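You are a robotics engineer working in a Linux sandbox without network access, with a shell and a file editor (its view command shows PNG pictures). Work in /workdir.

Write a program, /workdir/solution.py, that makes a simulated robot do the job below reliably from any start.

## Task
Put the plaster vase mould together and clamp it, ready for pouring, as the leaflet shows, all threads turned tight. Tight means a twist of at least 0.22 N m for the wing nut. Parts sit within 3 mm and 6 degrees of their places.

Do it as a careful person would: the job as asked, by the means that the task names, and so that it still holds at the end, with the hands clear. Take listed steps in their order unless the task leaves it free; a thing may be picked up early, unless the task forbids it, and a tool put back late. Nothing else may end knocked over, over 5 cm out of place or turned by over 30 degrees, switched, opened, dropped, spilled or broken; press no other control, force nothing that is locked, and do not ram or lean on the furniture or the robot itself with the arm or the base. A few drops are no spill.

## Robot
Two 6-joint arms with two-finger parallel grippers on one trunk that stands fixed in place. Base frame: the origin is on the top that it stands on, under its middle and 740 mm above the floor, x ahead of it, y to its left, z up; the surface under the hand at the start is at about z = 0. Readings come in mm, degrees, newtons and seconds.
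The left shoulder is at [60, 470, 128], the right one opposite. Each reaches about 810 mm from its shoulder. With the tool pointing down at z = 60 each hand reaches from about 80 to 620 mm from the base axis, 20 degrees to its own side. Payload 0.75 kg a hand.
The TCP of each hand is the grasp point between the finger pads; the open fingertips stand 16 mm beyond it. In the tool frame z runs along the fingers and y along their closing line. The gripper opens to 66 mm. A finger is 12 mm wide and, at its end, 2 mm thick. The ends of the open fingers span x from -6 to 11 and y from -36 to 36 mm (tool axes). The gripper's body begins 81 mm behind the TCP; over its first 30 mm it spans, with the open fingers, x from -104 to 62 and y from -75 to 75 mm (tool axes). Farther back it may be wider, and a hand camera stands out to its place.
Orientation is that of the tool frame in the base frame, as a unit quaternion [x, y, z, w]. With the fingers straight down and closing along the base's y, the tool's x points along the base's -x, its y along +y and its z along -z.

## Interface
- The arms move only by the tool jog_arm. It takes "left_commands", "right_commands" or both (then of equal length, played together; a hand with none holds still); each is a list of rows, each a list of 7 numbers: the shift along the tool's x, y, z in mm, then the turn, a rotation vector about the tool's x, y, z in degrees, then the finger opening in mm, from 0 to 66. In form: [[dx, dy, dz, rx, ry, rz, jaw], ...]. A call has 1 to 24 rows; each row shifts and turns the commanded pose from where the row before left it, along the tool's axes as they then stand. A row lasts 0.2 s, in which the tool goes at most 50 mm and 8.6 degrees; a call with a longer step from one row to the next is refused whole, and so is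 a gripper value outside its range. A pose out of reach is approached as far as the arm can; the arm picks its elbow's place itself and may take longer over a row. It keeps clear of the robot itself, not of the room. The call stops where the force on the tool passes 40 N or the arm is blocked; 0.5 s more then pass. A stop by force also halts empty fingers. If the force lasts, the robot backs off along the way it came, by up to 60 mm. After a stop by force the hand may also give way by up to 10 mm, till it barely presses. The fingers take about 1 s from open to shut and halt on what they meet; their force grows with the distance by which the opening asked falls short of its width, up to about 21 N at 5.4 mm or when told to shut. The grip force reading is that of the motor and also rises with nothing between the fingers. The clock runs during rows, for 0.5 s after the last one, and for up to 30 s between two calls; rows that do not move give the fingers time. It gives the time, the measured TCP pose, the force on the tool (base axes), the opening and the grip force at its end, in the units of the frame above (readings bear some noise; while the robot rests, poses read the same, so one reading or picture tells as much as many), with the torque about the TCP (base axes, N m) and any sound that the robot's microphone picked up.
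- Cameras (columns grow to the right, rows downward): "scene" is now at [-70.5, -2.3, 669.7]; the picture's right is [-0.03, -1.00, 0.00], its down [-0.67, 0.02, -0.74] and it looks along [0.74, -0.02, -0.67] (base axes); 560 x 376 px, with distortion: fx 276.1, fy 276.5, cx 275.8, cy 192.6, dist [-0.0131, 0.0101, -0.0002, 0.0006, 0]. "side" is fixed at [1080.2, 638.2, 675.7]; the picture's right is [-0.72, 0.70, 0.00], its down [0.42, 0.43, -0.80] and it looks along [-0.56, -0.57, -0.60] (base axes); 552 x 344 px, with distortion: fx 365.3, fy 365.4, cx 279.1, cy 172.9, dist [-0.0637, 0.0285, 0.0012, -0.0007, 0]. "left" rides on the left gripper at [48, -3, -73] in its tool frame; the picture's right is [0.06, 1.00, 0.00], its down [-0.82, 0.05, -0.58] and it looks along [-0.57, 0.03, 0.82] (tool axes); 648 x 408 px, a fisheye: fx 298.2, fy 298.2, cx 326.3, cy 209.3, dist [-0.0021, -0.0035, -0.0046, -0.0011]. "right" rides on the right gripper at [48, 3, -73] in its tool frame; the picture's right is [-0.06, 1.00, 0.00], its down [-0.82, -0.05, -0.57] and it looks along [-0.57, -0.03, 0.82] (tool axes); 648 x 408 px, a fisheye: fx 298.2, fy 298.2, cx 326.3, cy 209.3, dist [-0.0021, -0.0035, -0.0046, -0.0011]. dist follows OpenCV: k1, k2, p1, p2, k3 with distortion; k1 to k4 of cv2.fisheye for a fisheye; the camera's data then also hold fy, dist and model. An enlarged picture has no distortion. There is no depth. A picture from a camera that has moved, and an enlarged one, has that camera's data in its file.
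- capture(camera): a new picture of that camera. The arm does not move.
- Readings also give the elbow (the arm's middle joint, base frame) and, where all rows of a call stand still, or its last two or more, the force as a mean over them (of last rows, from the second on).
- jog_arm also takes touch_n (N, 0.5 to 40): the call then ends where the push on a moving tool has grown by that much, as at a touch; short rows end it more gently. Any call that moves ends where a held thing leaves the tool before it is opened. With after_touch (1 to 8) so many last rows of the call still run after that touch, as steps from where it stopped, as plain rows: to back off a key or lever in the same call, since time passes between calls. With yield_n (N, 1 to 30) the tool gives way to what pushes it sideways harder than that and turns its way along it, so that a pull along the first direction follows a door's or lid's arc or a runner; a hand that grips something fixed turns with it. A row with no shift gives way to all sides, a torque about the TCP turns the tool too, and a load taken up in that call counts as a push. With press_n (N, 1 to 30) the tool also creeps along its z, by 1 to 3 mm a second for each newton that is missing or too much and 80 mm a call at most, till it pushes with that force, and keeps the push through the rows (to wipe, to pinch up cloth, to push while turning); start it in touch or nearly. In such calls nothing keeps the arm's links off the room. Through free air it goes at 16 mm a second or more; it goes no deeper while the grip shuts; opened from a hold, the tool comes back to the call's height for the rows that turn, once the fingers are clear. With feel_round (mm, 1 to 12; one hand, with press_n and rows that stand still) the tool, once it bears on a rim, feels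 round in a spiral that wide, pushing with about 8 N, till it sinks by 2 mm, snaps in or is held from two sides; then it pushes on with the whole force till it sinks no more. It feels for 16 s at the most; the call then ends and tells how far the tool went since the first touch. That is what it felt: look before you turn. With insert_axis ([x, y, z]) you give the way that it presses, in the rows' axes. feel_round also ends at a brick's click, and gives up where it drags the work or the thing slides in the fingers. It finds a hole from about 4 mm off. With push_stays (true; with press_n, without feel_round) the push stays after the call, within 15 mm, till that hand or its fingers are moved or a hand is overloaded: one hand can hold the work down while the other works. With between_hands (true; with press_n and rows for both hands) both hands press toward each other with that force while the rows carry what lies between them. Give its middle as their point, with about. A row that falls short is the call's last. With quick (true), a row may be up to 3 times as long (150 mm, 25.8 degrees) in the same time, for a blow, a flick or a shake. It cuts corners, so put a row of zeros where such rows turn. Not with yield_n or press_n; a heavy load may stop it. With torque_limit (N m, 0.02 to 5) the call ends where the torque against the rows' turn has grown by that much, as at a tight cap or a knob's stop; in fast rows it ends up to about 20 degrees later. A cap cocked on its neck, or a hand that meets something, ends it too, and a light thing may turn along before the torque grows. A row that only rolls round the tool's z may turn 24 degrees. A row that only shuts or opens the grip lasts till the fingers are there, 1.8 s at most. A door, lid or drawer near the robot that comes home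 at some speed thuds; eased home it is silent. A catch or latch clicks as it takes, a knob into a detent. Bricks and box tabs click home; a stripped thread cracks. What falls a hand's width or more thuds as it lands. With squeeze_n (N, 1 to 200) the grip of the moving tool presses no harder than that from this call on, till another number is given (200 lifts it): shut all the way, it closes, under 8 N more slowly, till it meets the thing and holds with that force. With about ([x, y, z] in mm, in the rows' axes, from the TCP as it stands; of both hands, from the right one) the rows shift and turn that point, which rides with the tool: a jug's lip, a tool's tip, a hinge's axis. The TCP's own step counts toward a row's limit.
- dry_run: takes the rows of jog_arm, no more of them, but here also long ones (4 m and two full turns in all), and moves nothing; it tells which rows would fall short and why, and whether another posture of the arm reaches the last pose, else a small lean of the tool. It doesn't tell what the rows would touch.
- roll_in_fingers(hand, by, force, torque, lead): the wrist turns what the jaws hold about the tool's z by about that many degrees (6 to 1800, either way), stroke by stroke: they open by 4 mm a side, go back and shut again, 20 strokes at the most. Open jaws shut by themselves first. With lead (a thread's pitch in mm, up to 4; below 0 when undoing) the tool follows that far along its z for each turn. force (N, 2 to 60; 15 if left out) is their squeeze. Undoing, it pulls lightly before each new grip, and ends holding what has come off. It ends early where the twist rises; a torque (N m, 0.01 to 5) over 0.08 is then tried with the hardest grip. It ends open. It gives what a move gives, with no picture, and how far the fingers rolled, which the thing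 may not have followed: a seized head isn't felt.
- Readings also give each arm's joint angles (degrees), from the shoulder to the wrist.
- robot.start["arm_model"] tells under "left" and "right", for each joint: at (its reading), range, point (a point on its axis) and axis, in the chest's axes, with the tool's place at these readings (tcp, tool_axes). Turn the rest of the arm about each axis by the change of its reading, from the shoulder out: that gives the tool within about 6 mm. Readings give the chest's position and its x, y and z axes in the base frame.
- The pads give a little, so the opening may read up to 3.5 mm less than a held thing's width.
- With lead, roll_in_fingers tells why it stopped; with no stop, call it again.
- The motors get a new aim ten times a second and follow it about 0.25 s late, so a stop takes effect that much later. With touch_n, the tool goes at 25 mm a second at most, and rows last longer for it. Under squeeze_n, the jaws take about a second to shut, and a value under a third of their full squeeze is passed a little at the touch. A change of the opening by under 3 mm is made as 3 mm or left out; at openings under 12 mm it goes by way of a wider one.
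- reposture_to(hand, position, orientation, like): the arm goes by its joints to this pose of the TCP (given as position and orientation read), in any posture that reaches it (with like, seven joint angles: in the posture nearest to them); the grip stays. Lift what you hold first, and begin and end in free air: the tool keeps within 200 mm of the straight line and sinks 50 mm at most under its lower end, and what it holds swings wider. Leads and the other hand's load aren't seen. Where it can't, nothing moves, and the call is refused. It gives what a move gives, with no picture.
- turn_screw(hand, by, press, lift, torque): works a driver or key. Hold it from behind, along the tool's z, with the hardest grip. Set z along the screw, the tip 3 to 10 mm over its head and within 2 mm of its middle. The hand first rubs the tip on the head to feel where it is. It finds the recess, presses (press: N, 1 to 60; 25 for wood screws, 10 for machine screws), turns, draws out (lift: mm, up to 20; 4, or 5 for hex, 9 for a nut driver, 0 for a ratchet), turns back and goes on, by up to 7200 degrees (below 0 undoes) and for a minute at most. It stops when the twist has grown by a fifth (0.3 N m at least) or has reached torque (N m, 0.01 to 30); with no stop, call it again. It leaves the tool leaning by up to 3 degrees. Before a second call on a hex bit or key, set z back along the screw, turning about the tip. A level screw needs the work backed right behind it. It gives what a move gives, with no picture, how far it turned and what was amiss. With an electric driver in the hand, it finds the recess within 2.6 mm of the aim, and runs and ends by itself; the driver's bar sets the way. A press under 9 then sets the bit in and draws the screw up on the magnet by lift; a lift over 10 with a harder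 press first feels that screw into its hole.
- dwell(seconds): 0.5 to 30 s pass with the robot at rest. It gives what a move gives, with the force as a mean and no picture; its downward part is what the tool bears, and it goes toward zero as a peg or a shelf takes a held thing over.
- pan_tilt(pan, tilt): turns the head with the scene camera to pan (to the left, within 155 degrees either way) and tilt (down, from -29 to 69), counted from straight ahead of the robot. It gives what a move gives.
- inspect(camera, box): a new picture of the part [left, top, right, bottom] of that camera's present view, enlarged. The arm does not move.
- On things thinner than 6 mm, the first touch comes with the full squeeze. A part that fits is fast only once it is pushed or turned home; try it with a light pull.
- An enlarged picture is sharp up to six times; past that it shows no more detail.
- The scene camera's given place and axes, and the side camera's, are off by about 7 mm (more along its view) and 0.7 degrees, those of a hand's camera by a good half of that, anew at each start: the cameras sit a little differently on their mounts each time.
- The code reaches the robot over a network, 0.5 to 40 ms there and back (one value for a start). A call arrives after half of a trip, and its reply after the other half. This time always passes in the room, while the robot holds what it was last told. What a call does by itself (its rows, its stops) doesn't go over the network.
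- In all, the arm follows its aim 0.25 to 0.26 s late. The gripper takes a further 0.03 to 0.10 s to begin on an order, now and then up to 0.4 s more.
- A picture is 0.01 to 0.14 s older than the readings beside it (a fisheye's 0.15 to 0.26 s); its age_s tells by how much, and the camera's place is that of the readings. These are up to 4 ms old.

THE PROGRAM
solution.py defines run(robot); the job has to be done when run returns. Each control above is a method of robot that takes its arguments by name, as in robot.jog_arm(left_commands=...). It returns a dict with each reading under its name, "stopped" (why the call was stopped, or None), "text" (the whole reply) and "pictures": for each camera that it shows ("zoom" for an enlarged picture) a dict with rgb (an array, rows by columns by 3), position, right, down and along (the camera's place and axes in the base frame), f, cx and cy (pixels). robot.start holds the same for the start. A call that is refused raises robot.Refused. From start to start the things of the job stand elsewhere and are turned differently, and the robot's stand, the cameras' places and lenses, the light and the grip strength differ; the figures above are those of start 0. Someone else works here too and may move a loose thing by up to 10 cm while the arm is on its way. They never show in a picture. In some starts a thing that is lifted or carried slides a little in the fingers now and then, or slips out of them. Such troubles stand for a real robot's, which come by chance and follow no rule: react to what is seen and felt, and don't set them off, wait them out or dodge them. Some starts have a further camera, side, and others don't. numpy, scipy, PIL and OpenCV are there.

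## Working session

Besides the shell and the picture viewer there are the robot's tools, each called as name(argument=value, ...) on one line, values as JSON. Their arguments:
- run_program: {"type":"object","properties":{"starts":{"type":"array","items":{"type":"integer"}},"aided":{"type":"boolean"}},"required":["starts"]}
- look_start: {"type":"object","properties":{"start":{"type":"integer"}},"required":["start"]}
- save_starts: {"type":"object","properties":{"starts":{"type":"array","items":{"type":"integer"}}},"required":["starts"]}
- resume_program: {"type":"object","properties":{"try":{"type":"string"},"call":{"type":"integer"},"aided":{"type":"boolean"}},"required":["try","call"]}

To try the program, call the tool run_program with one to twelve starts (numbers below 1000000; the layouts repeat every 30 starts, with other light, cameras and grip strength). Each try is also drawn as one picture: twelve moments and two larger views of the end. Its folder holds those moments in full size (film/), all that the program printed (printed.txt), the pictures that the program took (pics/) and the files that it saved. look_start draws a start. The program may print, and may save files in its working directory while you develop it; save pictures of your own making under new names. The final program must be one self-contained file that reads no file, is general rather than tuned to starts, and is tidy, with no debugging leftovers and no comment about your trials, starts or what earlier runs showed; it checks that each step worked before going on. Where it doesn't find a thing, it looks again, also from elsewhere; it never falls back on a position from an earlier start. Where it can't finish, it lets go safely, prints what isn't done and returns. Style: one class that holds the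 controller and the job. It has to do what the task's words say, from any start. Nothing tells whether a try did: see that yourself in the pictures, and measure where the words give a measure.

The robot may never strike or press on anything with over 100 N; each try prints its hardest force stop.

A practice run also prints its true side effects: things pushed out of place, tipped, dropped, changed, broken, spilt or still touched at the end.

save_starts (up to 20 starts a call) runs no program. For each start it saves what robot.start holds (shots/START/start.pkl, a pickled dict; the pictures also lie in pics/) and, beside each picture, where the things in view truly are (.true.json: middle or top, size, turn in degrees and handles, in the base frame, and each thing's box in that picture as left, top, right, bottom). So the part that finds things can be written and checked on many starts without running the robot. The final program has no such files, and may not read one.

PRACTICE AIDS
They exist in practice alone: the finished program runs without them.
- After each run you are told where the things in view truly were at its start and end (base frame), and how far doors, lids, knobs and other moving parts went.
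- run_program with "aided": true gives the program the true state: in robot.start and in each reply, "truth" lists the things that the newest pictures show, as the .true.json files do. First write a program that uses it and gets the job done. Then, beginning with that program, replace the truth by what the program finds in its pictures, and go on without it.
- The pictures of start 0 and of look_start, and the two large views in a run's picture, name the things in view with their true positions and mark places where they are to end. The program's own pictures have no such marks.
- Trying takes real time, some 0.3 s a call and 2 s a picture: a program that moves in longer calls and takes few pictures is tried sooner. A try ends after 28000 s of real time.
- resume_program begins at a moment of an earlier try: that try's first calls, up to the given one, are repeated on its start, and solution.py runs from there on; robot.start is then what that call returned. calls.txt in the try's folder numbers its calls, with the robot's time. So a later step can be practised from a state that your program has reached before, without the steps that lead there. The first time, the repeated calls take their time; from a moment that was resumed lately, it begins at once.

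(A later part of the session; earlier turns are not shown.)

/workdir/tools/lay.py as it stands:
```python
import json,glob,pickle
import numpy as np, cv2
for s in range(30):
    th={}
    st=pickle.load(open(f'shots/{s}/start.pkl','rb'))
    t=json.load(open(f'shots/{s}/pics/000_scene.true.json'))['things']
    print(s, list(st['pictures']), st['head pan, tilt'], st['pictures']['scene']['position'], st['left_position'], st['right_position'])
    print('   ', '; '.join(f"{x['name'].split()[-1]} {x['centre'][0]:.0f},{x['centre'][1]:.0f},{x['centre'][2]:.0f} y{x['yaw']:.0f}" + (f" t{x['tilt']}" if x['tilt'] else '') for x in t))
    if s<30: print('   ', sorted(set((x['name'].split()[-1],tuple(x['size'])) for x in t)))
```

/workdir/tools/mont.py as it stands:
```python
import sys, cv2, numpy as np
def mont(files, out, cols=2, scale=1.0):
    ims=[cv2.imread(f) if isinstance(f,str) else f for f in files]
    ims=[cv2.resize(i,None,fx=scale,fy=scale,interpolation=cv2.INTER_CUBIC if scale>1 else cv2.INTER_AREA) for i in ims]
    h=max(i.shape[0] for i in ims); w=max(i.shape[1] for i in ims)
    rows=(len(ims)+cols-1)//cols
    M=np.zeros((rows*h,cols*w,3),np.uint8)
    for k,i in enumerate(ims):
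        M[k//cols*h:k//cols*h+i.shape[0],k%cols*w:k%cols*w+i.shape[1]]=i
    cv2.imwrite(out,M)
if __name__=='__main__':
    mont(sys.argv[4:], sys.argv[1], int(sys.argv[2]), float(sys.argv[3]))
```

View /workdir/start0/pics/000_scene.png

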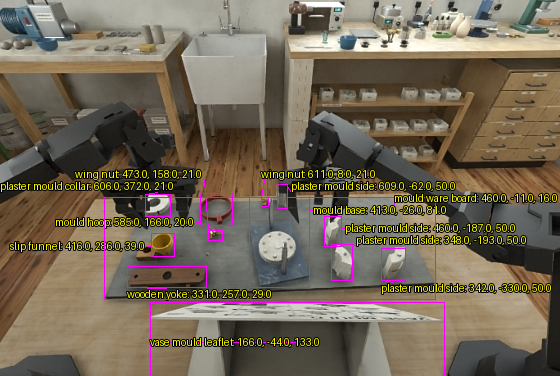

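View /workdir/start0/pics/000_side.png

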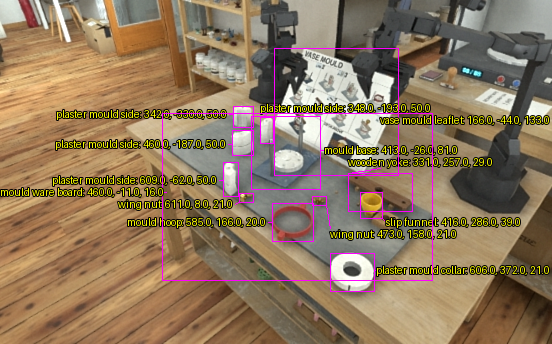

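```bash
cd /workdir && python tools/lay.py | cut -c1-260; cat shots/0/pics/000_scene.true.json | head -c 3500; cat solution.py | tail -30
```

```text
0 ['scene', 'right', 'left', 'side'] [-1.5, 42.1] [-70.5  -2.3 669.7] [298.0, 191.3, 278.7] [340.1, -89.7, 231.5]
    base 413,-26,81 y-169; side 348,-193,50 y-71; side 460,-187,50 y72; side 609,-62,50 y-32; side 342,-330,50 y-138; hoop 585,166,20 y107; collar 606,372,21 y30; yoke 331,257,29 y91; funnel 416,286,39 y37; nut 611,8,21 y-176 t90; nut 473,158,21 y-59 t90; leaf
    [('base', (200.0, 130.0, 138.0)), ('board', (840.0, 330.0, 32.0)), ('collar', (94.0, 94.0, 18.0)), ('funnel', (54.0, 54.0, 54.0)), ('hoop', (104.0, 138.0, 16.0)), ('leaflet', (420.0, 193.0, 265.0)), ('nut', (42.0, 17.0, 22.0)), ('side', (35.0, 72.0, 76.0))
1 ['scene', 'right', 'left', 'side'] [-0.6, 52.7] [-80.6  -0.8 654. ] [330.8, 124.5, 258.5] [274.7, -85.8, 263.6]
    base 421,-94,81 y-162; side 578,-424,50 y126; side 561,-287,50 y90; side 340,-254,50 y129; side 459,-430,50 y176; hoop 536,215,20 y96; collar 580,372,21 y-145; yoke 330,240,29 y90; funnel 408,271,39 y8; nut 311,52,21 y-150 t90; nut 478,402,9 y-70 t83; leaf
    [('base', (200.0, 130.0, 138.0)), ('board', (840.0, 330.0, 32.0)), ('collar', (94.0, 94.0, 18.0)), ('funnel', (54.0, 54.0, 54.0)), ('hoop', (104.0, 138.0, 16.0)), ('leaflet', (420.0, 193.0, 265.0)), ('nut', (42.0, 17.0, 22.0)), ('side', (35.0, 72.0, 76.0))
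2 ['scene', 'right', 'left', 'side'] [-3.2, 40.0] [-68.8  -5.1 673.1] [340.5, 90.3, 230.6] [309.7, -170.5, 279.1]
    base 425,-80,81 y90; side 401,-373,50 y16; side 561,-196,50 y-117; side 579,-374,50 y59; side 586,-447,50 y80; hoop 530,120,20 y90; collar 563,308,21 y-79; yoke 330,190,29 y90; funnel 411,202,39 y-36; nut 405,100,23 y90; nut 300,-36,21 y20 t90; leaflet 169
    [('base', (200.0, 130.0, 138.0)), ('board', (840.0, 330.0, 32.0)), ('collar', (94.0, 94.0, 18.0)), ('funnel', (54.0, 54.0, 54.0)), ('hoop', (104.0, 138.0, 16.0)), ('leaflet', (420.0, 193.0, 265.0)), ('nut', (42.0, 17.0, 22.0)), ('side', (35.0, 72.0, 76.0))
3 ['scene', 'right', 'left', 'side'] [0.2, 55.2] [-8.350e+01  3.000e-01  6.505e+02] [321.3, 147.3, 254.1] [328.9, -126.8, 231.2]
    base 425,-30,81 y90; side 438,-204,50 y-167; side 313,-107,50 y158; side 324,-207,50 y54; side 395,-422,50 y-99; hoop 575,173,20 y138; collar 526,371,21 y24; yoke 330,240,29 y90; funnel 415,315,41 y90; nut 627,26,10 y-65 t79; nut 405,225,23 y90; leaflet 16
    [('base', (200.0, 130.0, 138.0)), ('board', (840.0, 330.0, 32.0)), ('collar', (94.0, 94.0, 18.0)), ('funnel', (54.0, 54.0, 54.0)), ('hoop', (104.0, 138.0, 16.0)), ('leaflet', (420.0, 193.0, 265.0)), ('nut', (42.0, 17.0, 22.0)), ('side', (35.0, 72.0, 76.0))
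4 ['scene', 'right', 'left', 'side'] [4.6, 52.2] [-80.3   6.5 654.8] [374.9, 243.4, 232.5] [333.9, -113.1, 264.4]
    base 419,-22,81 y-153; side 507,-383,50 y67; side 574,-287,50 y91; side 608,-25,50 y-163; side 403,-318,50 y179; hoop 461,216,20 y-10; collar 601,378,21 y130; yoke 329,285,29 y90; funnel 414,360,41 y90; nut 600,114,21 y-86 t90; nut 269,365,7 y-73 t121; lea
    [('base', (200.0, 130.0, 138.0)), ('board', (840.0, 330.0, 32.0)), ('collar', (94.0, 94.0, 18.0)), ('funnel', (54.0, 54.0, 54.0)), ('hoop', (104.0, 138.0, 16.0)), ('leaflet', (420.0, 193.0, 265.0)), ('nut', (42.0, 17.0, 22.0)), ('side', (35.0, 72.0, 76.0))
5 ['scene', 'right', 'left', 'side'] [-0.4, 42.0] [-7.030e+01 -6.000e-01  6.699e+02] [301.1, 186.2, 261.0] [275.5, -84.1, 263.4]
    base 418,-31,81 y174; side 304,-263,50 y-137; side 587,-52,50 y-156; side 399,-304,50 y32; side 375,-385,50 y-84; hoop 611,187,20 y30; collar 565,420,21 y-18; yoke 336,284,29 y90; funnel 438,283,39 y-13; nut 364,442,10 y32 t79; nut 459,158,21 y1 t90; leafl
    [('base', (200.0, 130.0, 138.0)), ('board', (840.0, 330.0, 32.0)), ('collar', (94.0, 94.0, 18.0)), ('funnel', (54.0, 54.0, 54.0)), ('hoop', (104.0, 138.0, 16.0)), ('leaflet', (420.0, 193.0, 265.0)), ('nut', (42.0, 17.0, 22.0)), ('side', (35.0, 72.0, 76.0))
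6 ['scene', 'right', 'left', 'side'] [1.4, 42.5] [-70.8   2.3 669. ] [327.7, 132.5, 275.0] [322.6, -142.2, 232.2]
    base 541,-186,81 y86; side 576,5,50 y125; side 487,-360,50 y179; side 401,47,50 y-137; side 360,-257,50 y34; hoop 521,137,20 y-160; collar 587,337,21 y-157; yoke 329,237,29 y91; funnel 413,314,41 y91; nut 445,397,10 y-43 t77; nut 307,91,21 y-173 t90; leafl
    [('base', (200.0, 130.0, 138.0)), ('board', (840.0, 330.0, 32.0)), ('collar', (94.0, 94.0, 18.0)), ('funnel', (54.0, 54.0, 54.0)), ('hoop', (104.0, 138.0, 16.0)), ('leaflet', (420.0, 193.0, 265.0)), ('nut', (42.0, 17.0, 22.0)), ('side', (35.0, 72.0, 76.0))
7 ['scene', 'right', 'left', 'side'] [-1.2, 52.4] [-80.4  -1.6 654.4] [380.5, 254.7, 233.1] [342.7, -80.1, 231.2]
    base 401,14,81 y-105; side 359,-247,50 y-55; side 479,-173,50 y-109; side 389,-329,50 y-71; side 479,-323,50 y-36; hoop 555,256,20 y-93; collar 596,449,21 y-44; yoke 327,328,29 y91; funnel 410,404,41 y91; nut 637,42,8 y132 t88; nut 399,182,21 y-173 t90; le
    [('base', (200.0, 130.0, 138.0)), ('board', (840.0, 330.0, 32.0)), ('collar', (94.0, 94.0, 18.0)), ('funnel', (54.0, 54.0, 54.0)), ('hoop', (104.0, 138.0, 16.0)), ('leaflet', (420.0, 193.0, 265.0)), ('nut', (42.0, 17.0, 22.0)), ('side', (35.0, 72.0, 76.0))
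8 ['scene', 'right', 'left', 'side'] [-5.0, 43.6] [-72.1  -7.6 667.3] [334.8, 251.4, 275.1] [338.6, -94.7, 231.7]
    base 413,-33,81 y157; side 473,-379,50 y-73; side 574,-132,50 y-8; side 521,-230,50 y-85; side 358,-374,50 y15; hoop 543,186,20 y45; collar 530,355,21 y90; yoke 330,290,29 y90; funnel 415,365,41 y90; nut 611,319,21 y71 t90; nut 454,452,9 y73 t84; leaflet 1
    [('base', (200.0, 130.0, 138.0)), ('board', (840.0, 330.0, 32.0)), ('collar', (94.0, 94.0, 18.0)), ('funnel', (54.0, 54.0, 54.0)), ('hoop', (104.0, 138.0, 16.0)), ('leaflet', (420.0, 193.0, 265.0)), ('nut', (42.0, 17.0, 22.0)), ('side', (35.0, 72.0, 76.0))
9 ['scene', 'right', 'left', 'side'] [-9.3, 48.6] [-77.4 -13.5 659.9] [328.9, 127.9, 231.1] [320.6, -146.6, 232.0]
    base 427,-49,81 y90; side 588,-90,50 y-35; side 481,-345,50 y61; side 300,-191,50 y179; side 226,-340,18 y-1 t90; hoop 533,151,20 y90; collar 549,340,21 y131; yoke 333,221,29 y90; funnel 418,296,41 y90; nut 614,48,21 y-50 t90; nut 315,60,21 y-161 t90; leaf
    [('base', (200.0, 130.0, 138.0)), ('board', (840.0, 330.0, 32.0)), ('collar', (94.0, 94.0, 18.0)), ('funnel', (54.0, 54.0, 54.0)), ('hoop', (104.0, 138.0, 16.0)), ('leaflet', (420.0, 193.0, 265.0)), ('nut', (42.0, 17.0, 22.0)), ('side', (35.0, 72.0, 76.0))
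10 ['scene', 'right', 'left', 'side'] [6.2, 58.2] [-87.4   7.9 646.8] [359.5, 213.2, 232.7] [276.3, -82.1, 275.1]
    base 425,4,81 y163; side 594,26,50 y-80; side 444,-159,50 y-109; side 574,-74,50 y174; side 541,-276,50 y14; hoop 526,223,20 y-104; collar 597,371,21 y-167; yoke 337,307,29 y89; funnel 423,380,41 y89; nut 409,278,21 y-72 t90; nut 356,127,21 y134 t90; leafl
    [('base', (200.0, 130.0, 138.0)), ('board', (840.0, 330.0, 32.0)), ('collar', (94.0, 94.0, 18.0)), ('funnel', (54.0, 54.0, 54.0)), ('hoop', (104.0, 138.0, 16.0)), ('leaflet', (420.0, 193.0, 265.0)), ('nut', (42.0, 17.0, 22.0)), ('side', (35.0, 72.0, 76.0))
11 ['scene', 'right', 'left', 'side'] [-1.3, 43.2] [-71.3  -2.  668.1] [350.5, 228.2, 232.8] [344.0, -73.6, 230.7]
    base 594,38,80 y90 t2; side 534,-170,50 y173; side 452,-325,50 y19; side 619,-261,50 y-177; side 338,-288,50 y120; hoop 532,263,20 y90; collar 585,415,21 y-45; yoke 332,332,29 y90; funnel 454,382,40 y178 t5; nut 412,497,9 y-111 t87; nut 327,169,20 y165 t90
    [('base', (200.0, 130.0, 138.0)), ('board', (840.0, 330.0, 32.0)), ('collar', (94.0, 94.0, 18.0)), ('funnel', (54.0, 54.0, 54.0)), ('hoop', (104.0, 138.0, 16.0)), ('leaflet', (420.0, 193.0, 265.0)), ('nut', (42.0, 17.0, 22.0)), ('side', (35.0, 72.0, 76.0))
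12 ['scene', 'right', 'left', 'side'] [-2.2, 54.2] [-82.3  -3.  652. ] [321.3, 146.4, 232.3] [330.8, -120.4, 232.6]
    base 424,-54,81 y-155; side 597,-109,50 y-84; side 407,-207,50 y112; side 513,-400,50 y-50; side 411,-391,50 y-61; hoop 587,150,20 y37; collar 602,343,21 y-107; yoke 340,258,29 y89; funnel 427,331,41 y89; nut 408,101,21 y-81 t90; nut 436,415,9 y-10 t84; le
    [('base', (200.0, 130.0, 138.0)), ('board', (840.0, 330.0, 32.0)), ('collar', (94.0, 94.0, 18.0)), ('funnel', (54.0, 54.0, 54.0)), ('hoop', (104.0, 138.0, 16.0)), ('leaflet', (420.0, 193.0, 265.0)), ('nut', (42.0, 17.0, 22.0)), ('side', (35.0, 72.0, 76.0))
13 ['scene', 'right', 'left', 'side'] [-0.2, 47.1] [-7.480e+01 -3.000e-01  6.621e+02] [314.2, 161.8, 232.0] [317.6, -153.5, 232.4]
    base 425,-30,81 y90; side 391,-206,50 y172; side 463,-351,50 y151; side 308,-184,50 y171; side 362,-314,50 y-93; hoop 605,-28,20 y44; collar 553,361,21 y140; yoke 330,240,29 y90; funnel 422,235,39 y-2; nut 386,406,7 y-149 t121; nut 284,281,12 y87 t70; leaf
    [('base', (200.0, 130.0, 138.0)), ('board', (840.0, 330.0, 32.0)), ('collar', (94.0, 94.0, 18.0)), ('funnel', (54.0, 54.0, 54.0)), ('hoop', (104.0, 138.0, 16.0)), ('leaflet', (420.0, 193.0, 265.0)), ('nut', (42.0, 17.0, 22.0)), ('side', (35.0, 72.0, 76.0))
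14 ['scene', 'right', 'left', 'side'] [-1.7, 47.8] [-75.6  -2.4 661. ] [341.5, 87.9, 230.2] [354.4, -220.7, 231.9]
    base 428,-54,81 y90; side 597,-278,50 y-87; side 293,-358,50 y-161; side 446,-207,50 y-13; side 423,-398,50 y-88; hoop 534,146,20 y90; collar 556,348,21 y160; yoke 334,217,29 y90; funnel 414,248,39 y-40; nut 369,-211,21 y41 t90; nut 319,54,21 y81 t90; leaf
    [('base', (200.0, 130.0, 138.0)), ('board', (840.0, 330.0, 32.0)), ('collar', (94.0, 94.0, 18.0)), ('funnel', (54.0, 54.0, 54.0)), ('hoop', (104.0, 138.0, 16.0)), ('leaflet', (420.0, 193.0, 265.0)), ('nut', (42.0, 17.0, 22.0)), ('side', (35.0, 72.0, 76.0))
15 ['scene', 'right', 'left', 'side'] [8.8, 52.9] [-81.7  12.1 653.8] [322.4, 143.2, 231.2] [328.7, -128.4, 253.8]
    base 425,20,81 y90; side 592,84,50 y22; side 498,-181,50 y83; side 291,-284,50 y96; side 439,-338,50 y120; hoop 530,220,20 y90; collar 587,375,21 y108; yoke 330,290,29 y90; funnel 467,323,39 y50; nut 341,428,21 y-93 t90; nut 316,91,21 y-113 t90; leaflet 17
    [('base', (200.0, 130.0, 138.0)), ('board', (840.0, 330.0, 32.0)), ('collar', (94.0, 94.0, 18.0)), ('funnel', (54.0, 54.0, 54.0)), ('hoop', (104.0, 138.0, 16.0)), ('leaflet', (420.0, 193.0, 265.0)), ('nut', (42.0, 17.0, 22.0)), ('side', (35.0, 72.0, 76.0))
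16 ['scene', 'right', 'left', 'side'] [-0.4, 53.5] [-8.15e+01 -5.00e-01  6.53e+02] [313.1, 164.8, 259.5] [311.9, -165.3, 233.3]
    base 413,-5,81 y-24; side 551,-196,50 y173; side 479,-319,50 y-164; side 561,-412,50 y-120; side 478,-439,50 y177; hoop 530,170,20 y90; collar 561,323,21 y104; yoke 330,240,29 y90; funnel 434,374,39 y27; nut 405,150,23 y90; nut 567,30,21 y127 t90; leaflet 
    [('base', (200.0, 130.0, 138.0)), ('board', (840.0, 330.0, 32.0)), ('collar', (94.0, 94.0, 18.0)), ('funnel', (54.0, 54.0, 54.0)), ('hoop', (104.0, 138.0, 16.0)), ('leaflet', (420.0, 193.0, 265.0)), ('nut', (42.0, 17.0, 22.0)), ('side', (35.0, 72.0, 76.0))
17 ['scene', 'right', 'left', 'side'] [6.6, 48.0] [-76.3   9.7 660.7] [337.8, 102.6, 231.4] [354.3, -220.3, 232.9]
    base 399,-100,81 y-86; side 598,-416,50 y-54; side 502,-352,50 y-129; side 576,-73,50 y65; side 362,-308,50 y34; hoop 586,37,20 y-95; collar 576,286,21 y147; yoke 332,200,29 y90; funnel 410,316,39 y110 t1; nut 475,132,21 y-1 t90; nut 386,38,21 y22 t90; lea
    [('base', (200.0, 130.0, 138.0)), ('board', (840.0, 330.0, 32.0)), ('collar', (94.0, 94.0, 18.0)), ('funnel', (54.0, 54.0, 54.0)), ('hoop', (104.0, 138.0, 16.0)), ('leaflet', (420.0, 193.0, 265.0)), ('nut', (42.0, 17.0, 22.0)), ('side', (35.0, 72.0, 76.0))
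18 ['scene', 'right', 'left', 'side'] [-9.8, 40.0] [-70.  -15.5 673.1] [311.6, 166.0, 232.0] [317.8, -152.9, 257.0]
    base 424,-51,81 y90; side 501,-323,50 y76; side 344,-318,50 y-18; side 460,-210,50 y-6; side 585,-437,50 y-137; hoop 588,107,20 y12; collar 540,320,21 y141; yoke 331,220,29 y90; funnel 396,332,40 y-175 t6; nut 416,97,20 y-96 t90; nut 394,179,20 y-170 t90; 
    [('base', (200.0, 130.0, 138.0)), ('board', (840.0, 330.0, 32.0)), ('collar', (94.0, 94.0, 18.0)), ('funnel', (54.0, 54.0, 54.0)), ('hoop', (104.0, 138.0, 16.0)), ('leaflet', (420.0, 193.0, 265.0)), ('nut', (42.0, 17.0, 22.0)), ('side', (35.0, 72.0, 76.0))
19 ['scene', 'right', 'left', 'side'] [-1.6, 54.6] [-82.7  -2.1 651.5] [316.8, 157.3, 266.6] [344.5, -70.0, 231.2]
    base 404,-50,81 y-167; side 495,-196,50 y-118; side 581,-319,50 y53; side 381,-349,50 y-127; side 594,-182,50 y-43; hoop 485,157,20 y55; collar 573,317,21 y-61; yoke 324,225,29 y90; funnel 408,301,41 y90; nut 331,88,21 y54 t90; nut 414,385,10 y-35 t80; lea
    [('base', (200.0, 130.0, 138.0)), ('board', (840.0, 330.0, 32.0)), ('collar', (94.0, 94.0, 18.0)), ('funnel', (54.0, 54.0, 54.0)), ('hoop', (104.0, 138.0, 16.0)), ('leaflet', (420.0, 193.0, 265.0)), ('nut', (42.0, 17.0, 22.0)), ('side', (35.0, 72.0, 76.0))
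20 ['scene', 'right', 'left', 'side'] [-8.5, 55.5] [-84.6 -11.3 650.3] [324.3, 140.5, 232.7] [326.4, -132.2, 232.5]
    base 402,-48,81 y-92; side 427,-403,50 y-107; side 430,-224,50 y34; side 589,-431,50 y-76; side 249,-321,18 y-60 t90; hoop 609,-36,20 y171; collar 594,309,21 y37; yoke 337,236,29 y91; funnel 423,373,39 y-95; nut 413,147,23 y91; nut 473,171,21 y0 t90; leafl
    [('base', (200.0, 130.0, 138.0)), ('board', (840.0, 330.0, 32.0)), ('collar', (94.0, 94.0, 18.0)), ('funnel', (54.0, 54.0, 54.0)), ('hoop', (104.0, 138.0, 16.0)), ('leaflet', (420.0, 193.0, 265.0)), ('nut', (42.0, 17.0, 22.0)), ('side', (35.0, 72.0, 76.0))
21 ['scene', 'right', 'left', 'side'] [-10.0, 54.5] [-83.8 -13.4 651.6] [322.5, 144.3, 232.3] [334.6, -707.6, 223.5]
    base 377,-80,81 y90; side 538,-442,50 y-38; side 606,-130,50 y-167; side 387,-429,50 y-76; side 611,-297,50 y-100; hoop 517,134,20 y-89; collar 556,314,21 y-40; yoke 339,217,29 y89; funnel 425,291,41 y89; nut 324,58,21 y150 t90; nut 397,106,21 y-73 t90; le
    [('base', (200.0, 130.0, 138.0)), ('board', (840.0, 330.0, 32.0)), ('collar', (94.0, 94.0, 18.0)), ('funnel', (54.0, 54.0, 54.0)), ('hoop', (104.0, 138.0, 16.0)), ('leaflet', (420.0, 193.0, 265.0)), ('nut', (42.0, 17.0, 22.0)), ('side', (35.0, 72.0, 76.0))
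22 ['scene', 'right', 'left', 'side'] [9.8, 50.4] [-79.4  14.  657.3] [276.1, 222.2, 310.4] [383.5, -634.3, 223.3]
    base 425,20,81 y90; side 371,-334,50 y-180; side 319,-62,50 y161; side 508,-167,50 y-143; side 489,-344,50 y-24; hoop 567,237,20 y89; collar 566,364,21 y-87; yoke 330,290,29 y90; funnel 432,418,39 y-79; nut 429,172,21 y-161 t90; nut 367,454,8 y-8 t90; leaf
    [('base', (200.0, 130.0, 138.0)), ('board', (840.0, 330.0, 32.0)), ('collar', (94.0, 94.0, 18.0)), ('funnel', (54.0, 54.0, 54.0)), ('hoop', (104.0, 138.0, 16.0)), ('leaflet', (420.0, 193.0, 265.0)), ('nut', (42.0, 17.0, 22.0)), ('side', (35.0, 72.0, 76.0))
23 ['scene', 'right', 'left', 'side'] [1.0, 53.4] [-81.5   1.5 653. ] [404.5, 305.7, 232.8] [287.4, -5.7, 230.5]
    base 429,38,81 y-154; side 587,45,50 y2; side 431,-175,50 y-42; side 252,-247,18 y21 t90; side 312,-154,50 y2; hoop 589,256,20 y105; collar 530,389,21 y91; yoke 331,319,29 y91; funnel 415,396,41 y91; nut 553,164,21 y175 t90; nut 526,485,10 y-89 t86; leafle
    [('base', (200.0, 130.0, 138.0)), ('board', (840.0, 330.0, 32.0)), ('collar', (94.0, 94.0, 18.0)), ('funnel', (54.0, 54.0, 54.0)), ('hoop', (104.0, 138.0, 16.0)), ('leaflet', (420.0, 193.0, 265.0)), ('nut', (42.0, 17.0, 22.0)), ('side', (35.0, 72.0, 76.0))
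24 ['scene', 'right', 'left', 'side'] [-7.2, 50.7] [-79.1 -10.1 656.8] [326.8, 133.3, 231.9] [315.4, -728.1, 222.5]
    base 398,-213,81 y97; side 541,-169,50 y-105; side 611,-359,50 y-40; side 441,-372,50 y98; side 614,-78,50 y43; hoop 575,226,20 y-169; collar 530,369,21 y-9; yoke 327,238,29 y91; funnel 411,314,41 y91; nut 420,217,21 y159 t90; nut 592,40,21 y-149 t90; leaf
    [('base', (200.0, 130.0, 138.0)), ('board', (840.0, 330.0, 32.0)), ('collar', (94.0, 94.0, 18.0)), ('funnel', (54.0, 54.0, 54.0)), ('hoop', (104.0, 138.0, 16.0)), ('leaflet', (420.0, 193.0, 265.0)), ('nut', (42.0, 17.0, 22.0)), ('side', (35.0, 72.0, 76.0))
25 ['scene', 'right', 'left', 'side'] [-12.4, 49.1] [-78.8 -17.8 659.2] [330.5, 123.4, 231.5] [314.9, -160.7, 278.2]
    base 425,-80,81 y90; side 437,-479,50 y-99; side 615,-203,50 y-12; side 375,-399,50 y145; side 529,-455,50 y91; hoop 595,-30,20 y-50; collar 544,318,21 y82; yoke 330,190,29 y90; funnel 437,308,39 y-31; nut 315,-29,21 y-8 t90; nut 469,96,21 y57 t90; leaflet
    [('base', (200.0, 130.0, 138.0)), ('board', (840.0, 330.0, 32.0)), ('collar', (94.0, 94.0, 18.0)), ('funnel', (54.0, 54.0, 54.0)), ('hoop', (104.0, 138.0, 16.0)), ('leaflet', (420.0, 193.0, 265.0)), ('nut', (42.0, 17.0, 22.0)), ('side', (35.0, 72.0, 76.0))
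26 ['scene', 'right', 'left', 'side'] [-13.8, 49.7] [-79.8 -19.7 658.4] [338.5, 100.3, 258.3] [403.7, -303.8, 233.0]
    base 385,-148,81 y80; side 509,-469,50 y-169; side 350,-500,50 y10; side 564,-225,50 y6; side 522,-346,50 y147; hoop 517,45,20 y0; collar 566,284,21 y149; yoke 327,164,29 y90; funnel 398,276,40 y-24 t5; nut 422,51,20 y45 t90; nut 614,112,20 y163 t90; board
    [('base', (200.0, 130.0, 138.0)), ('board', (840.0, 330.0, 32.0)), ('collar', (94.0, 94.0, 18.0)), ('funnel', (54.0, 54.0, 54.0)), ('hoop', (104.0, 138.0, 16.0)), ('leaflet', (420.0, 193.0, 265.0)), ('nut', (42.0, 17.0, 22.0)), ('side', (35.0, 72.0, 76.0))
27 ['scene', 'right', 'left', 'side'] [9.0, 44.3] [-73.4  13.8 666.4] [322.0, 145.2, 232.2] [317.7, -154.9, 265.6]
    base 395,-42,81 y113; side 539,-200,50 y-168; side 568,-297,50 y89; side 418,-260,50 y74; side 310,-237,50 y3; hoop 540,171,20 y89; collar 586,296,21 y163; yoke 342,246,29 y89; funnel 441,372,39 y-46; nut 603,-28,21 y-173 t90; nut 604,30,21 y-154 t90; leaf
    [('base', (200.0, 130.0, 138.0)), ('board', (840.0, 330.0, 32.0)), ('collar', (94.0, 94.0, 18.0)), ('funnel', (54.0, 54.0, 54.0)), ('hoop', (104.0, 138.0, 16.0)), ('leaflet', (420.0, 193.0, 265.0)), ('nut', (42.0, 17.0, 22.0)), ('side', (35.0, 72.0, 76.0))
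28 ['scene', 'right', 'left', 'side'] [2.9, 50.8] [-78.7   4.1 656.7] [325.5, 136.7, 231.0] [322.0, -142.8, 231.4]
    base 427,-11,81 y91; side 599,-23,50 y-134; side 606,-335,50 y-76; side 435,-234,50 y40; side 348,-323,50 y-64; hoop 446,172,20 y101; collar 606,348,21 y-4; yoke 327,257,29 y91; funnel 455,331,39 y141; nut 608,-97,21 y-151 t90; nut 599,109,21 y165 t90; lea
    [('base', (200.0, 130.0, 138.0)), ('board', (840.0, 330.0, 32.0)), ('collar', (94.0, 94.0, 18.0)), ('funnel', (54.0, 54.0, 54.0)), ('hoop', (104.0, 138.0, 16.0)), ('leaflet', (420.0, 193.0, 265.0)), ('nut', (42.0, 17.0, 22.0)), ('side', (35.0, 72.0, 76.0))
29 ['scene', 'right', 'left', 'side'] [-9.7, 43.5] [-72.8 -14.8 667.6] [321.4, 147.8, 276.1] [323.3, -140.5, 232.2]
    base 413,-94,81 y153; side 495,-284,50 y147; side 614,-179,50 y52; side 447,-475,50 y24; side 361,-454,50 y-45; hoop 582,76,20 y89; collar 605,255,21 y-154; yoke 326,189,29 y90; funnel 464,325,39 y38; nut 397,79,21 y30 t90; nut 416,166,21 y-45 t90; leaflet
    [('base', (200.0, 130.0, 138.0)), ('board', (840.0, 330.0, 32.0)), ('collar', (94.0, 94.0, 18.0)), ('funnel', (54.0, 54.0, 54.0)), ('hoop', (104.0, 138.0, 16.0)), ('leaflet', (420.0, 193.0, 265.0)), ('nut', (42.0, 17.0, 22.0)), ('side', (35.0, 72.0, 76.0))
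{"time_s": 0.0, "things": [{"name": "mould base", "centre": [413.0, -26.0, 81.0], "size": [200.0, 130.0, 138.0], "yaw": -169.0, "tilt": 0, "foot_top_z": [12.0, 150.0], "box": [249, 197, 309, 287]}, {"name": "plaster mould side", "centre": [348.0, -193.0, 50.0], "size": [35.0, 72.0, 76.0], "yaw": -71.0, "tilt": 0, "foot_top_z": [12.0, 88.0], "box": [331, 244, 352, 280]}, {"name": "plaster mould side", "centre": [460.0, -187.0, 50.0], "size": [35.0, 72.0, 76.0], "yaw": 72.0, "tilt": 0, "foot_top_z": [12.0, 88.0], "box": [324, 216, 341, 246]}, {"name": "plaster mould side", "centre": [609.0, -62.0, 50.0], "size": [35.0, 72.0, 76.0], "yaw": -32.0, "tilt": 0, "foot_top_z": [12.0, 88.0], "box": [277, 184, 287, 208]}, {"name": "plaster mould side", "centre": [342.0, -330.0, 50.0], "size": [35.0, 72.0, 76.0], "yaw": -138.0, "tilt": 0, "foot_top_z": [12.0, 88.0], "box": [381, 248, 405, 280]}, {"name": "mould hoop", "centre": [585.0, 166.0, 20.0], "size": [104.0, 138.0, 16.0], "yaw": 107.0, "tilt": 0, "foot_top_z": [12.0, 28.0], "box": [200, 193, 232, 225]}, {"name": "plaster mould collar", "centre": [606.0, 372.0, 21.0], "size": [94.0, 94.0, 18.0], "yaw": 30.0, "tilt": 0, "foot_top_z": [12.0, 30.0], "box": [145, 194, 170, 216]}, {"name": "wooden yoke", "centre": [331.0, 257.0, 29.0], "size": [190.0, 44.0, 10.0], "yaw": 91.0, "tilt": 0, "foot_top_z": [24.0, 34.0], "box": [127, 266, 206, 287]}, {"name": "slip funnel", "centre": [416.0, 286.0, 39.0], "size": [54.0, 54.0, 54.0], "yaw": 37.0, "tilt": 0, "foot_top_z": [12.0, 66.0], "box": [151, 233, 174, 256]}, {"name": "wing nut", "centre": [611.0, 8.0, 21.0], "size": [42.0, 17.0, 22.0], "yaw": -176.0, "tilt": 90, "foot_top_z": [12.0, 29.0], "box": [261, 197, 268, 206]}, {"name": "wing nut", "centre": [473.0, 158.0, 21.0], "size": [42.0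, 17.0, 22.0], "yaw": -59.0, "tilt": 90, "foot_top_z": [12.0, 29.0], "box": [208, 230, 222, 240]}, {"name": "vase mould leaflet", "centre": [166.0, -44.0, 133.0], "size": [420.0, 193.0, 265.0], "yaw": 87.0, "tilt": 0, "foot_top_z": [0.0, 265.0], "box": [150, 302, 444, 386]}, {"name": "mould ware board", "centre": [460.0, -11.0, 16.0], "size": [840.0, 330.0, 32.0], "yaw": 91.0, "tilt": 0, "foot_top_z": [0.0, 32.0], "box": [104, 197, 435, 299]}]}        for t in th:
            if 'board' in t['name']: continue
            for p in P:
                if 'leaflet' in t['name']:
                    if abs(p[1]-t['centre'][1])<240 and p[0]<290-p[2]*.5: return False
                elif np.hypot(*(p[:2]-t['centre'][:2]))<max(t['size'][:2])/2+15 and p[2]<t['foot_top_z'][1]+15: return False
        return P[:,2].min()>35
    def views(h,name,X,half,r,n=4):
        X=np.array(X,float); c=[]
        for az in np.radians(np.arange(0,360,30)):
            for el in (15,25,35,45):
                T=aim(h,X,az,np.radians(el),r); U=T.copy(); U[2,3]=max(U[2,3],170)
                if okq(ik(h,T)) and okq(ik(h,U)) and free(T): c.append((T,U)); break
        print(name,len(c))
        for T,U in [c[i] for i in np.linspace(0,len(c)-1,min(n,len(c))).astype(int)]:
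            jgo(e,h,U); jgo(e,h,T); shoot(e,h,name,X,half); jgo(e,h,U)
    try:
        get=lambda n:[t for t in th if t['name'].endswith(n)]
        jgo(e,'left',tool('left',[380,330,260])); jgo(e,'right',tool('right',[400,-330,240]))
        S=sorted(get('side'),key=lambda t:t['centre'][1]+(-500 if t['tilt'] else 0))
        views('right','side',S[0]['centre'],55,185,7)
        jgo(e,'right',tool('right',[400,-330,240]))
        for k,t in enumerate(get('nut')): views('left',f'nut{k}',t['centre'],26,150,4)
        for n,half in (('hoop',75),('collar',55),('funnel',42),('yoke',100)): views('left',n,get(n)[0]['centre'],half,185,3)
        jgo(e,'left',tool('left',[400,300,260]))
        X=np.array([430,-120,260.]); jgo(e,'left',aim('left',X+[0,0,15],np.radians(-100),np.radians(5),215))
        for ro in (-150,-105,-60,-15,30,75,120):
            jgo(e,'right',tool('right',X,ro)); shoot(e,'left','grip',X+[0,0,40],100)
    finally:
        e.save()
```

```bash
cd /workdir && cat > /tmp/g.py <<'E'
import sys; sys.path.insert(0,'/workdir/tools'); sys.path.insert(0,'/workdir/dev')
from lib import *
D=[p for p in pickle.load(open('runs/010_start3/data.pkl','rb'))['pics'] if p['tag']=='grip']
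print(len(D))
F=[p for s in (0,3) for p in pickle.load(open(f'runs/009_start{s}/data.pkl','rb'))['pics'] if p['tag'].startswith('fing')]
print([(p['tag'],p['cam']) for p in F])
if D: mont([np.ascontiguousarray(p['pic']['rgb'][...,::-1]) for p in D],'view/a.png',4,0.7)
mont([np.ascontiguousarray(p['pic']['rgb'][...,::-1]) for p in F[:8]],'view/b.png',4,0.7)
E
python /tmp/g.py
```

```text
0
[('fing66', 'right'), ('fing40', 'right'), ('fing20', 'right'), ('fing0', 'right'), ('fing66', 'left'), ('fing40', 'left'), ('fing20', 'left'), ('fing0', 'left'), ('fing66', 'right'), ('fing40', 'right'), ('fing20', 'right'), ('fing0', 'right'), ('fing66', 'left'), ('fing40', 'left'), ('fing20', 'left'), ('fing0', 'left')]
```

View /workdir/view/a.png

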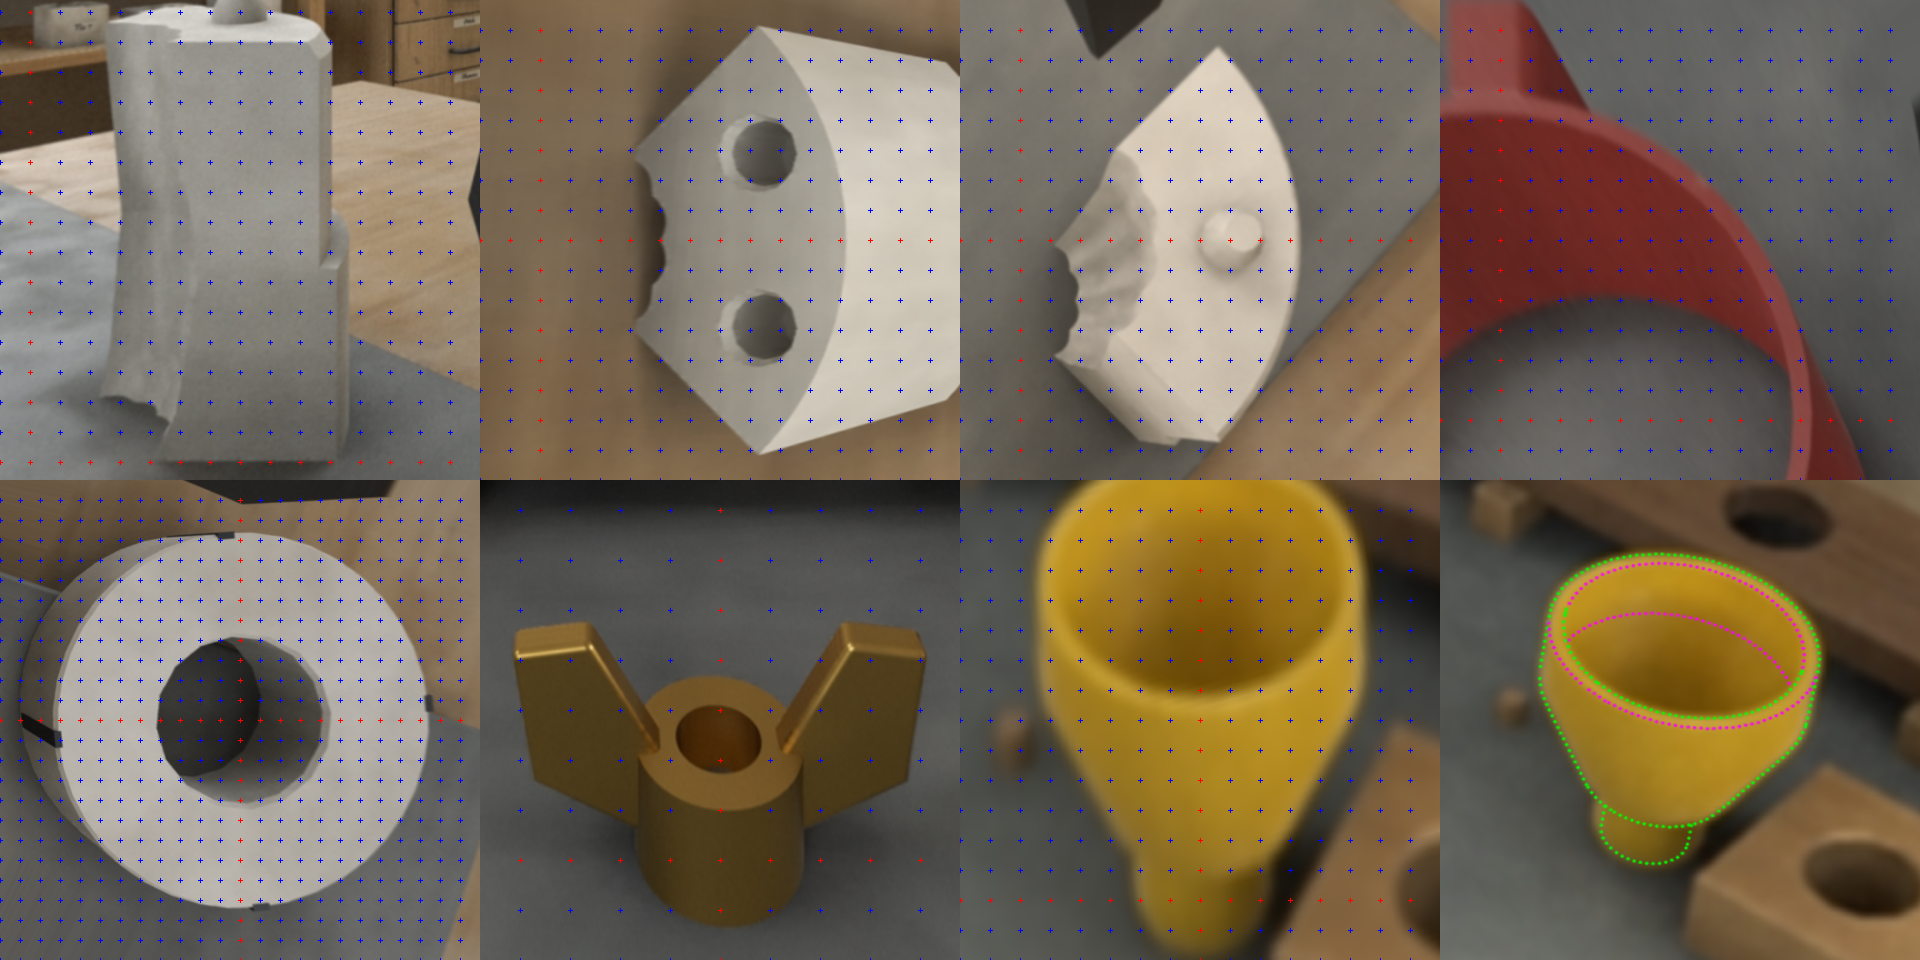

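View /workdir/view/b.png

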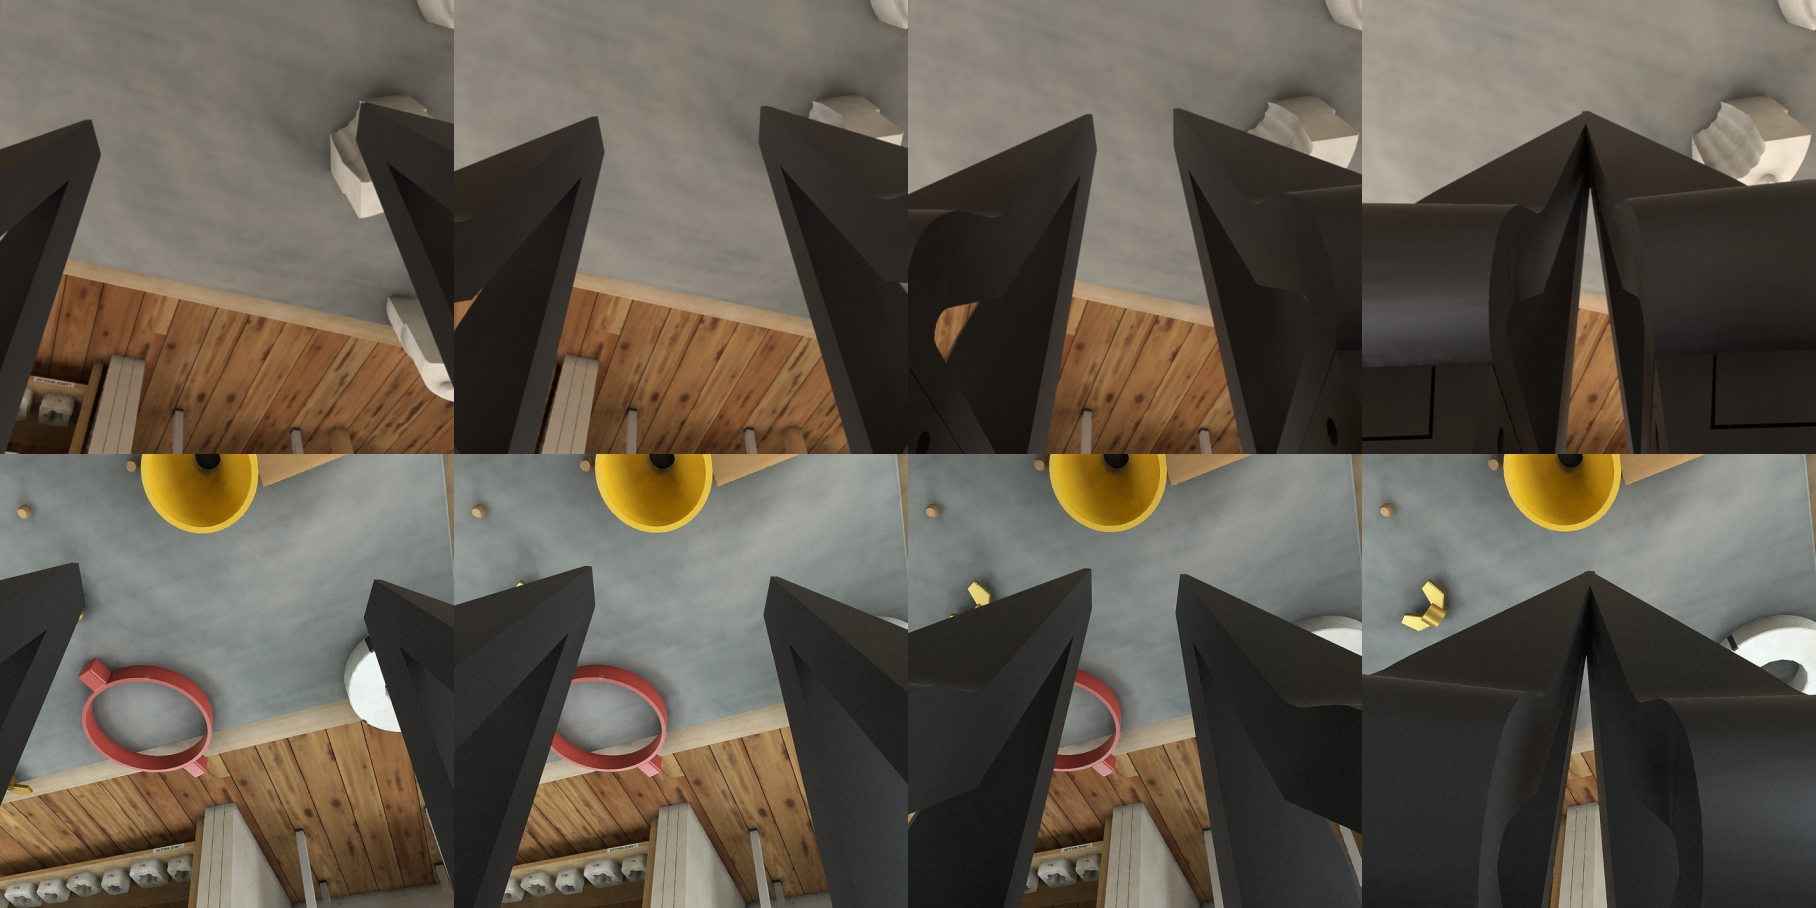

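```bash
cd /workdir && python - <<'E'
import sys,pickle
D=pickle.load(open('runs/010_start9/data.pkl','rb'))['pics']
print([p['tag'] for p in D])
E
cat runs/010_start3/printed.txt | tail -20; ls runs; head -c 1500 runs/010_start3/calls.txt; python - <<'E'
import pickle
s=pickle.load(open('/workdir/shots/0/start.pkl','rb'))
print({k:(v if k not in('pictures','text','arm_model') else '...') for k,v in s.items()})
print(s['text'][:1500])
print({k:v for k,v in s['pictures']['right'].items() if k!='rgb'})
E
```

```text
['side', 'side', 'side', 'side', 'side', 'side', 'nut1', 'hoop', 'hoop', 'hoop', 'collar', 'collar', 'collar', 'funnel', 'funnel', 'funnel', 'yoke', 'yoke', 'yoke']
side 11
nut0 0
nut1 7
hoop 4
collar 9
funnel 11
yoke 7
Traceback (most recent call last):
  File "solution.py", line 141, in run
    jgo(e,'right',tool('right',X,ro)); shoot(e,'left','grip',X+[0,0,40],100)
    ~~~^^^^^^^^^^^^^^^^^^^^^^^^^^^^^^
  File "solution.py", line 98, in jgo
    q0=ik(h,e.cmd[h]); q1=ik(h,T); A=e.cmd[h].copy(); n=int(max(np.abs(q1-q0).max()/0.09,np.linalg.norm(T[:3,3]-A[:3,3])/20))+1; rows=[]; P=A
                                                                       ~~^~~
TypeError: unsupported operand type(s) for -: 'NoneType' and 'float'
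002_start1
004_start0
005_start0
006_start0
007_start0
008_start0
009_start0
009_start15
009_start3
010_start3
010_start9
1 2.5 s jog_arm
2 5.3 s jog_arm
3 8.2 s jog_arm
4 9.9 s jog_arm
5 11.2 s dwell
6 11.2 s inspect
7 13.0 s jog_arm
8 17.7 s jog_arm
9 19.4 s jog_arm
10 20.7 s dwell
11 20.7 s inspect
12 22.5 s jog_arm
13 25.0 s jog_arm
14 26.5 s jog_arm
15 27.8 s dwell
16 27.8 s inspect
17 29.4 s jog_arm
18 32.0 s jog_arm
19 33.3 s jog_arm
20 34.6 s dwell
21 34.6 s inspect
22 36.0 s jog_arm
23 41.3 s jog_arm
24 46.6 s jog_arm
25 50.1 s jog_arm
26 51.4 s jog_arm
27 52.8 s dwell
28 52.8 s inspect
29 54.1 s jog_arm
30 56.4 s jog_arm
31 57.7 s jog_arm
32 59.1 s dwell
33 59.1 s inspect
34 60.4 s jog_arm
35 62.9 s jog_arm
36 64.5 s jog_arm
37 65.8 s dwell
38 65.8 s inspect
39 67.3 s jog_arm
40 71.5 s jog_arm
41 73.6 s jog_arm
42 75.3 s jog_arm
43 76.6 s dwell
44 76.6 s inspect
45 78.4 s jog_arm
46 82.6 s jog_arm
47 84.3 s jog_arm
48 85.6 s dwell
49 85.6 s inspect
50 87.4 s jog_arm
51 92.7 s jog_arm
52 98.0 s jog_arm
53 99.9 s jog_arm
54 101.6 s jog_arm
55 103.0 s dwell
56 103.0 s inspect
57 104.7 s jog_arm
58 110.2 s jog_arm
59 112.2 s jog_arm
60 113.9 s jog_arm
61 115.2 s dwell
62 115.2 s inspect
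63 116.9 s jog_arm
64 119.2 s jog_arm
65 121.0 s jog_arm
66 122.3 s dwell
67 122.3 s inspect
68 124.0 s jog_arm
69 129.3 s jog_arm
70 130.3 s jog_arm
71 132.0 s jog_arm
72 133.3 s dwell
73 133.3 s inspect
74 135.1 s jog_arm
75 138.8 s jog_arm
76 140.5 s jog_arm
77 141.8 s dwell
78 141.8 s inspect
79 143.6 s jog_arm
80 145.7 s jog_arm
81 147.2 s jog_arm
82 148.5 s dwell
83 148.5 s inspect
84 150.1 s jog_arm
{'stopped': None, 'text': '...', 'clock': 0.0, 'left_position': [298.0, 191.3, 278.7], 'left_orientation': [0.003, 1.0, 0.008, -0.006], 'left_wrist_force': [1.0, -0.3, -0.2], 'left_moment': [-0.02, 0.06, 0.02], 'left_opening': 66.0, 'left_grasp_force': 0.2, 'left_joint angles': [49.5, 3.0, 0.0, 76.7, 0.0, 101.4, 49.2], 'left_elbow': [108.9, 413.1, 425.2], 'right_position': [340.1, -89.7, 231.5], 'right_orientation': [-0.004, 1.0, -0.01, -0.006], 'right_wrist_force': [0.5, -0.5, 0.8], 'right_moment': [0.02, 0.01, 0.01], 'right_opening': 66.0, 'right_grasp_force': 0.1, 'right_joint angles': [53.6, 25.4, 0.0, 53.5, 0.0, 102.4, 53.1], 'right_elbow': [167.9, -323.0, 373.1], 'chest position': [-0.1, -0.1, 128.0], 'chest axes': [[1.0, -0.0004, 0.0], [0.0004, 1.0, 0.0], [0.0, 0.0, 1.0]], 'head pan, tilt': [-1.5, 42.1], 'pictures': '...', 'arm_model': '...'}
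clock: 0.0
left_position: [298.0, 191.3, 278.7]
left_orientation: [0.003, 1.0, 0.008, -0.006]
left_wrist_force: [1.0, -0.3, -0.2]
left_moment: [-0.02, 0.06, 0.02]
left_opening: 66.0
left_grasp_force: 0.2
left_joint angles: [49.5, 3.0, 0.0, 76.7, 0.0, 101.4, 49.2]
left_elbow: [108.9, 413.1, 425.2]
right_position: [340.1, -89.7, 231.5]
right_orientation: [-0.004, 1.0, -0.01, -0.006]
right_wrist_force: [0.5, -0.5, 0.8]
right_moment: [0.02, 0.01, 0.01]
right_opening: 66.0
right_grasp_force: 0.1
right_joint angles: [53.6, 25.4, 0.0, 53.5, 0.0, 102.4, 53.1]
right_elbow: [167.9, -323.0, 373.1]
chest position: [-0.1, -0.1, 128.0]
chest axes: [[1.0, -0.0004, 0.0], [0.0004, 1.0, 0.0], [0.0, 0.0, 1.0]]
head pan, tilt: [-1.5, 42.1]
{'position': array([293.4, -86. , 305.4]), 'right': array([ 0.0527,  0.9985, -0.0204]), 'down': array([ 0.8234, -0.0319,  0.5667]), 'along': array([ 0.5651, -0.0467, -0.8237]), 'f': 298.2, 'cx': 326.3, 'cy': 209.3, 'fy': 298.2, 'dist': array([-0.0021, -0.0035, -0.0046, -0.0011]), 'model': 'fisheye', 'age_s': 0.193}
```

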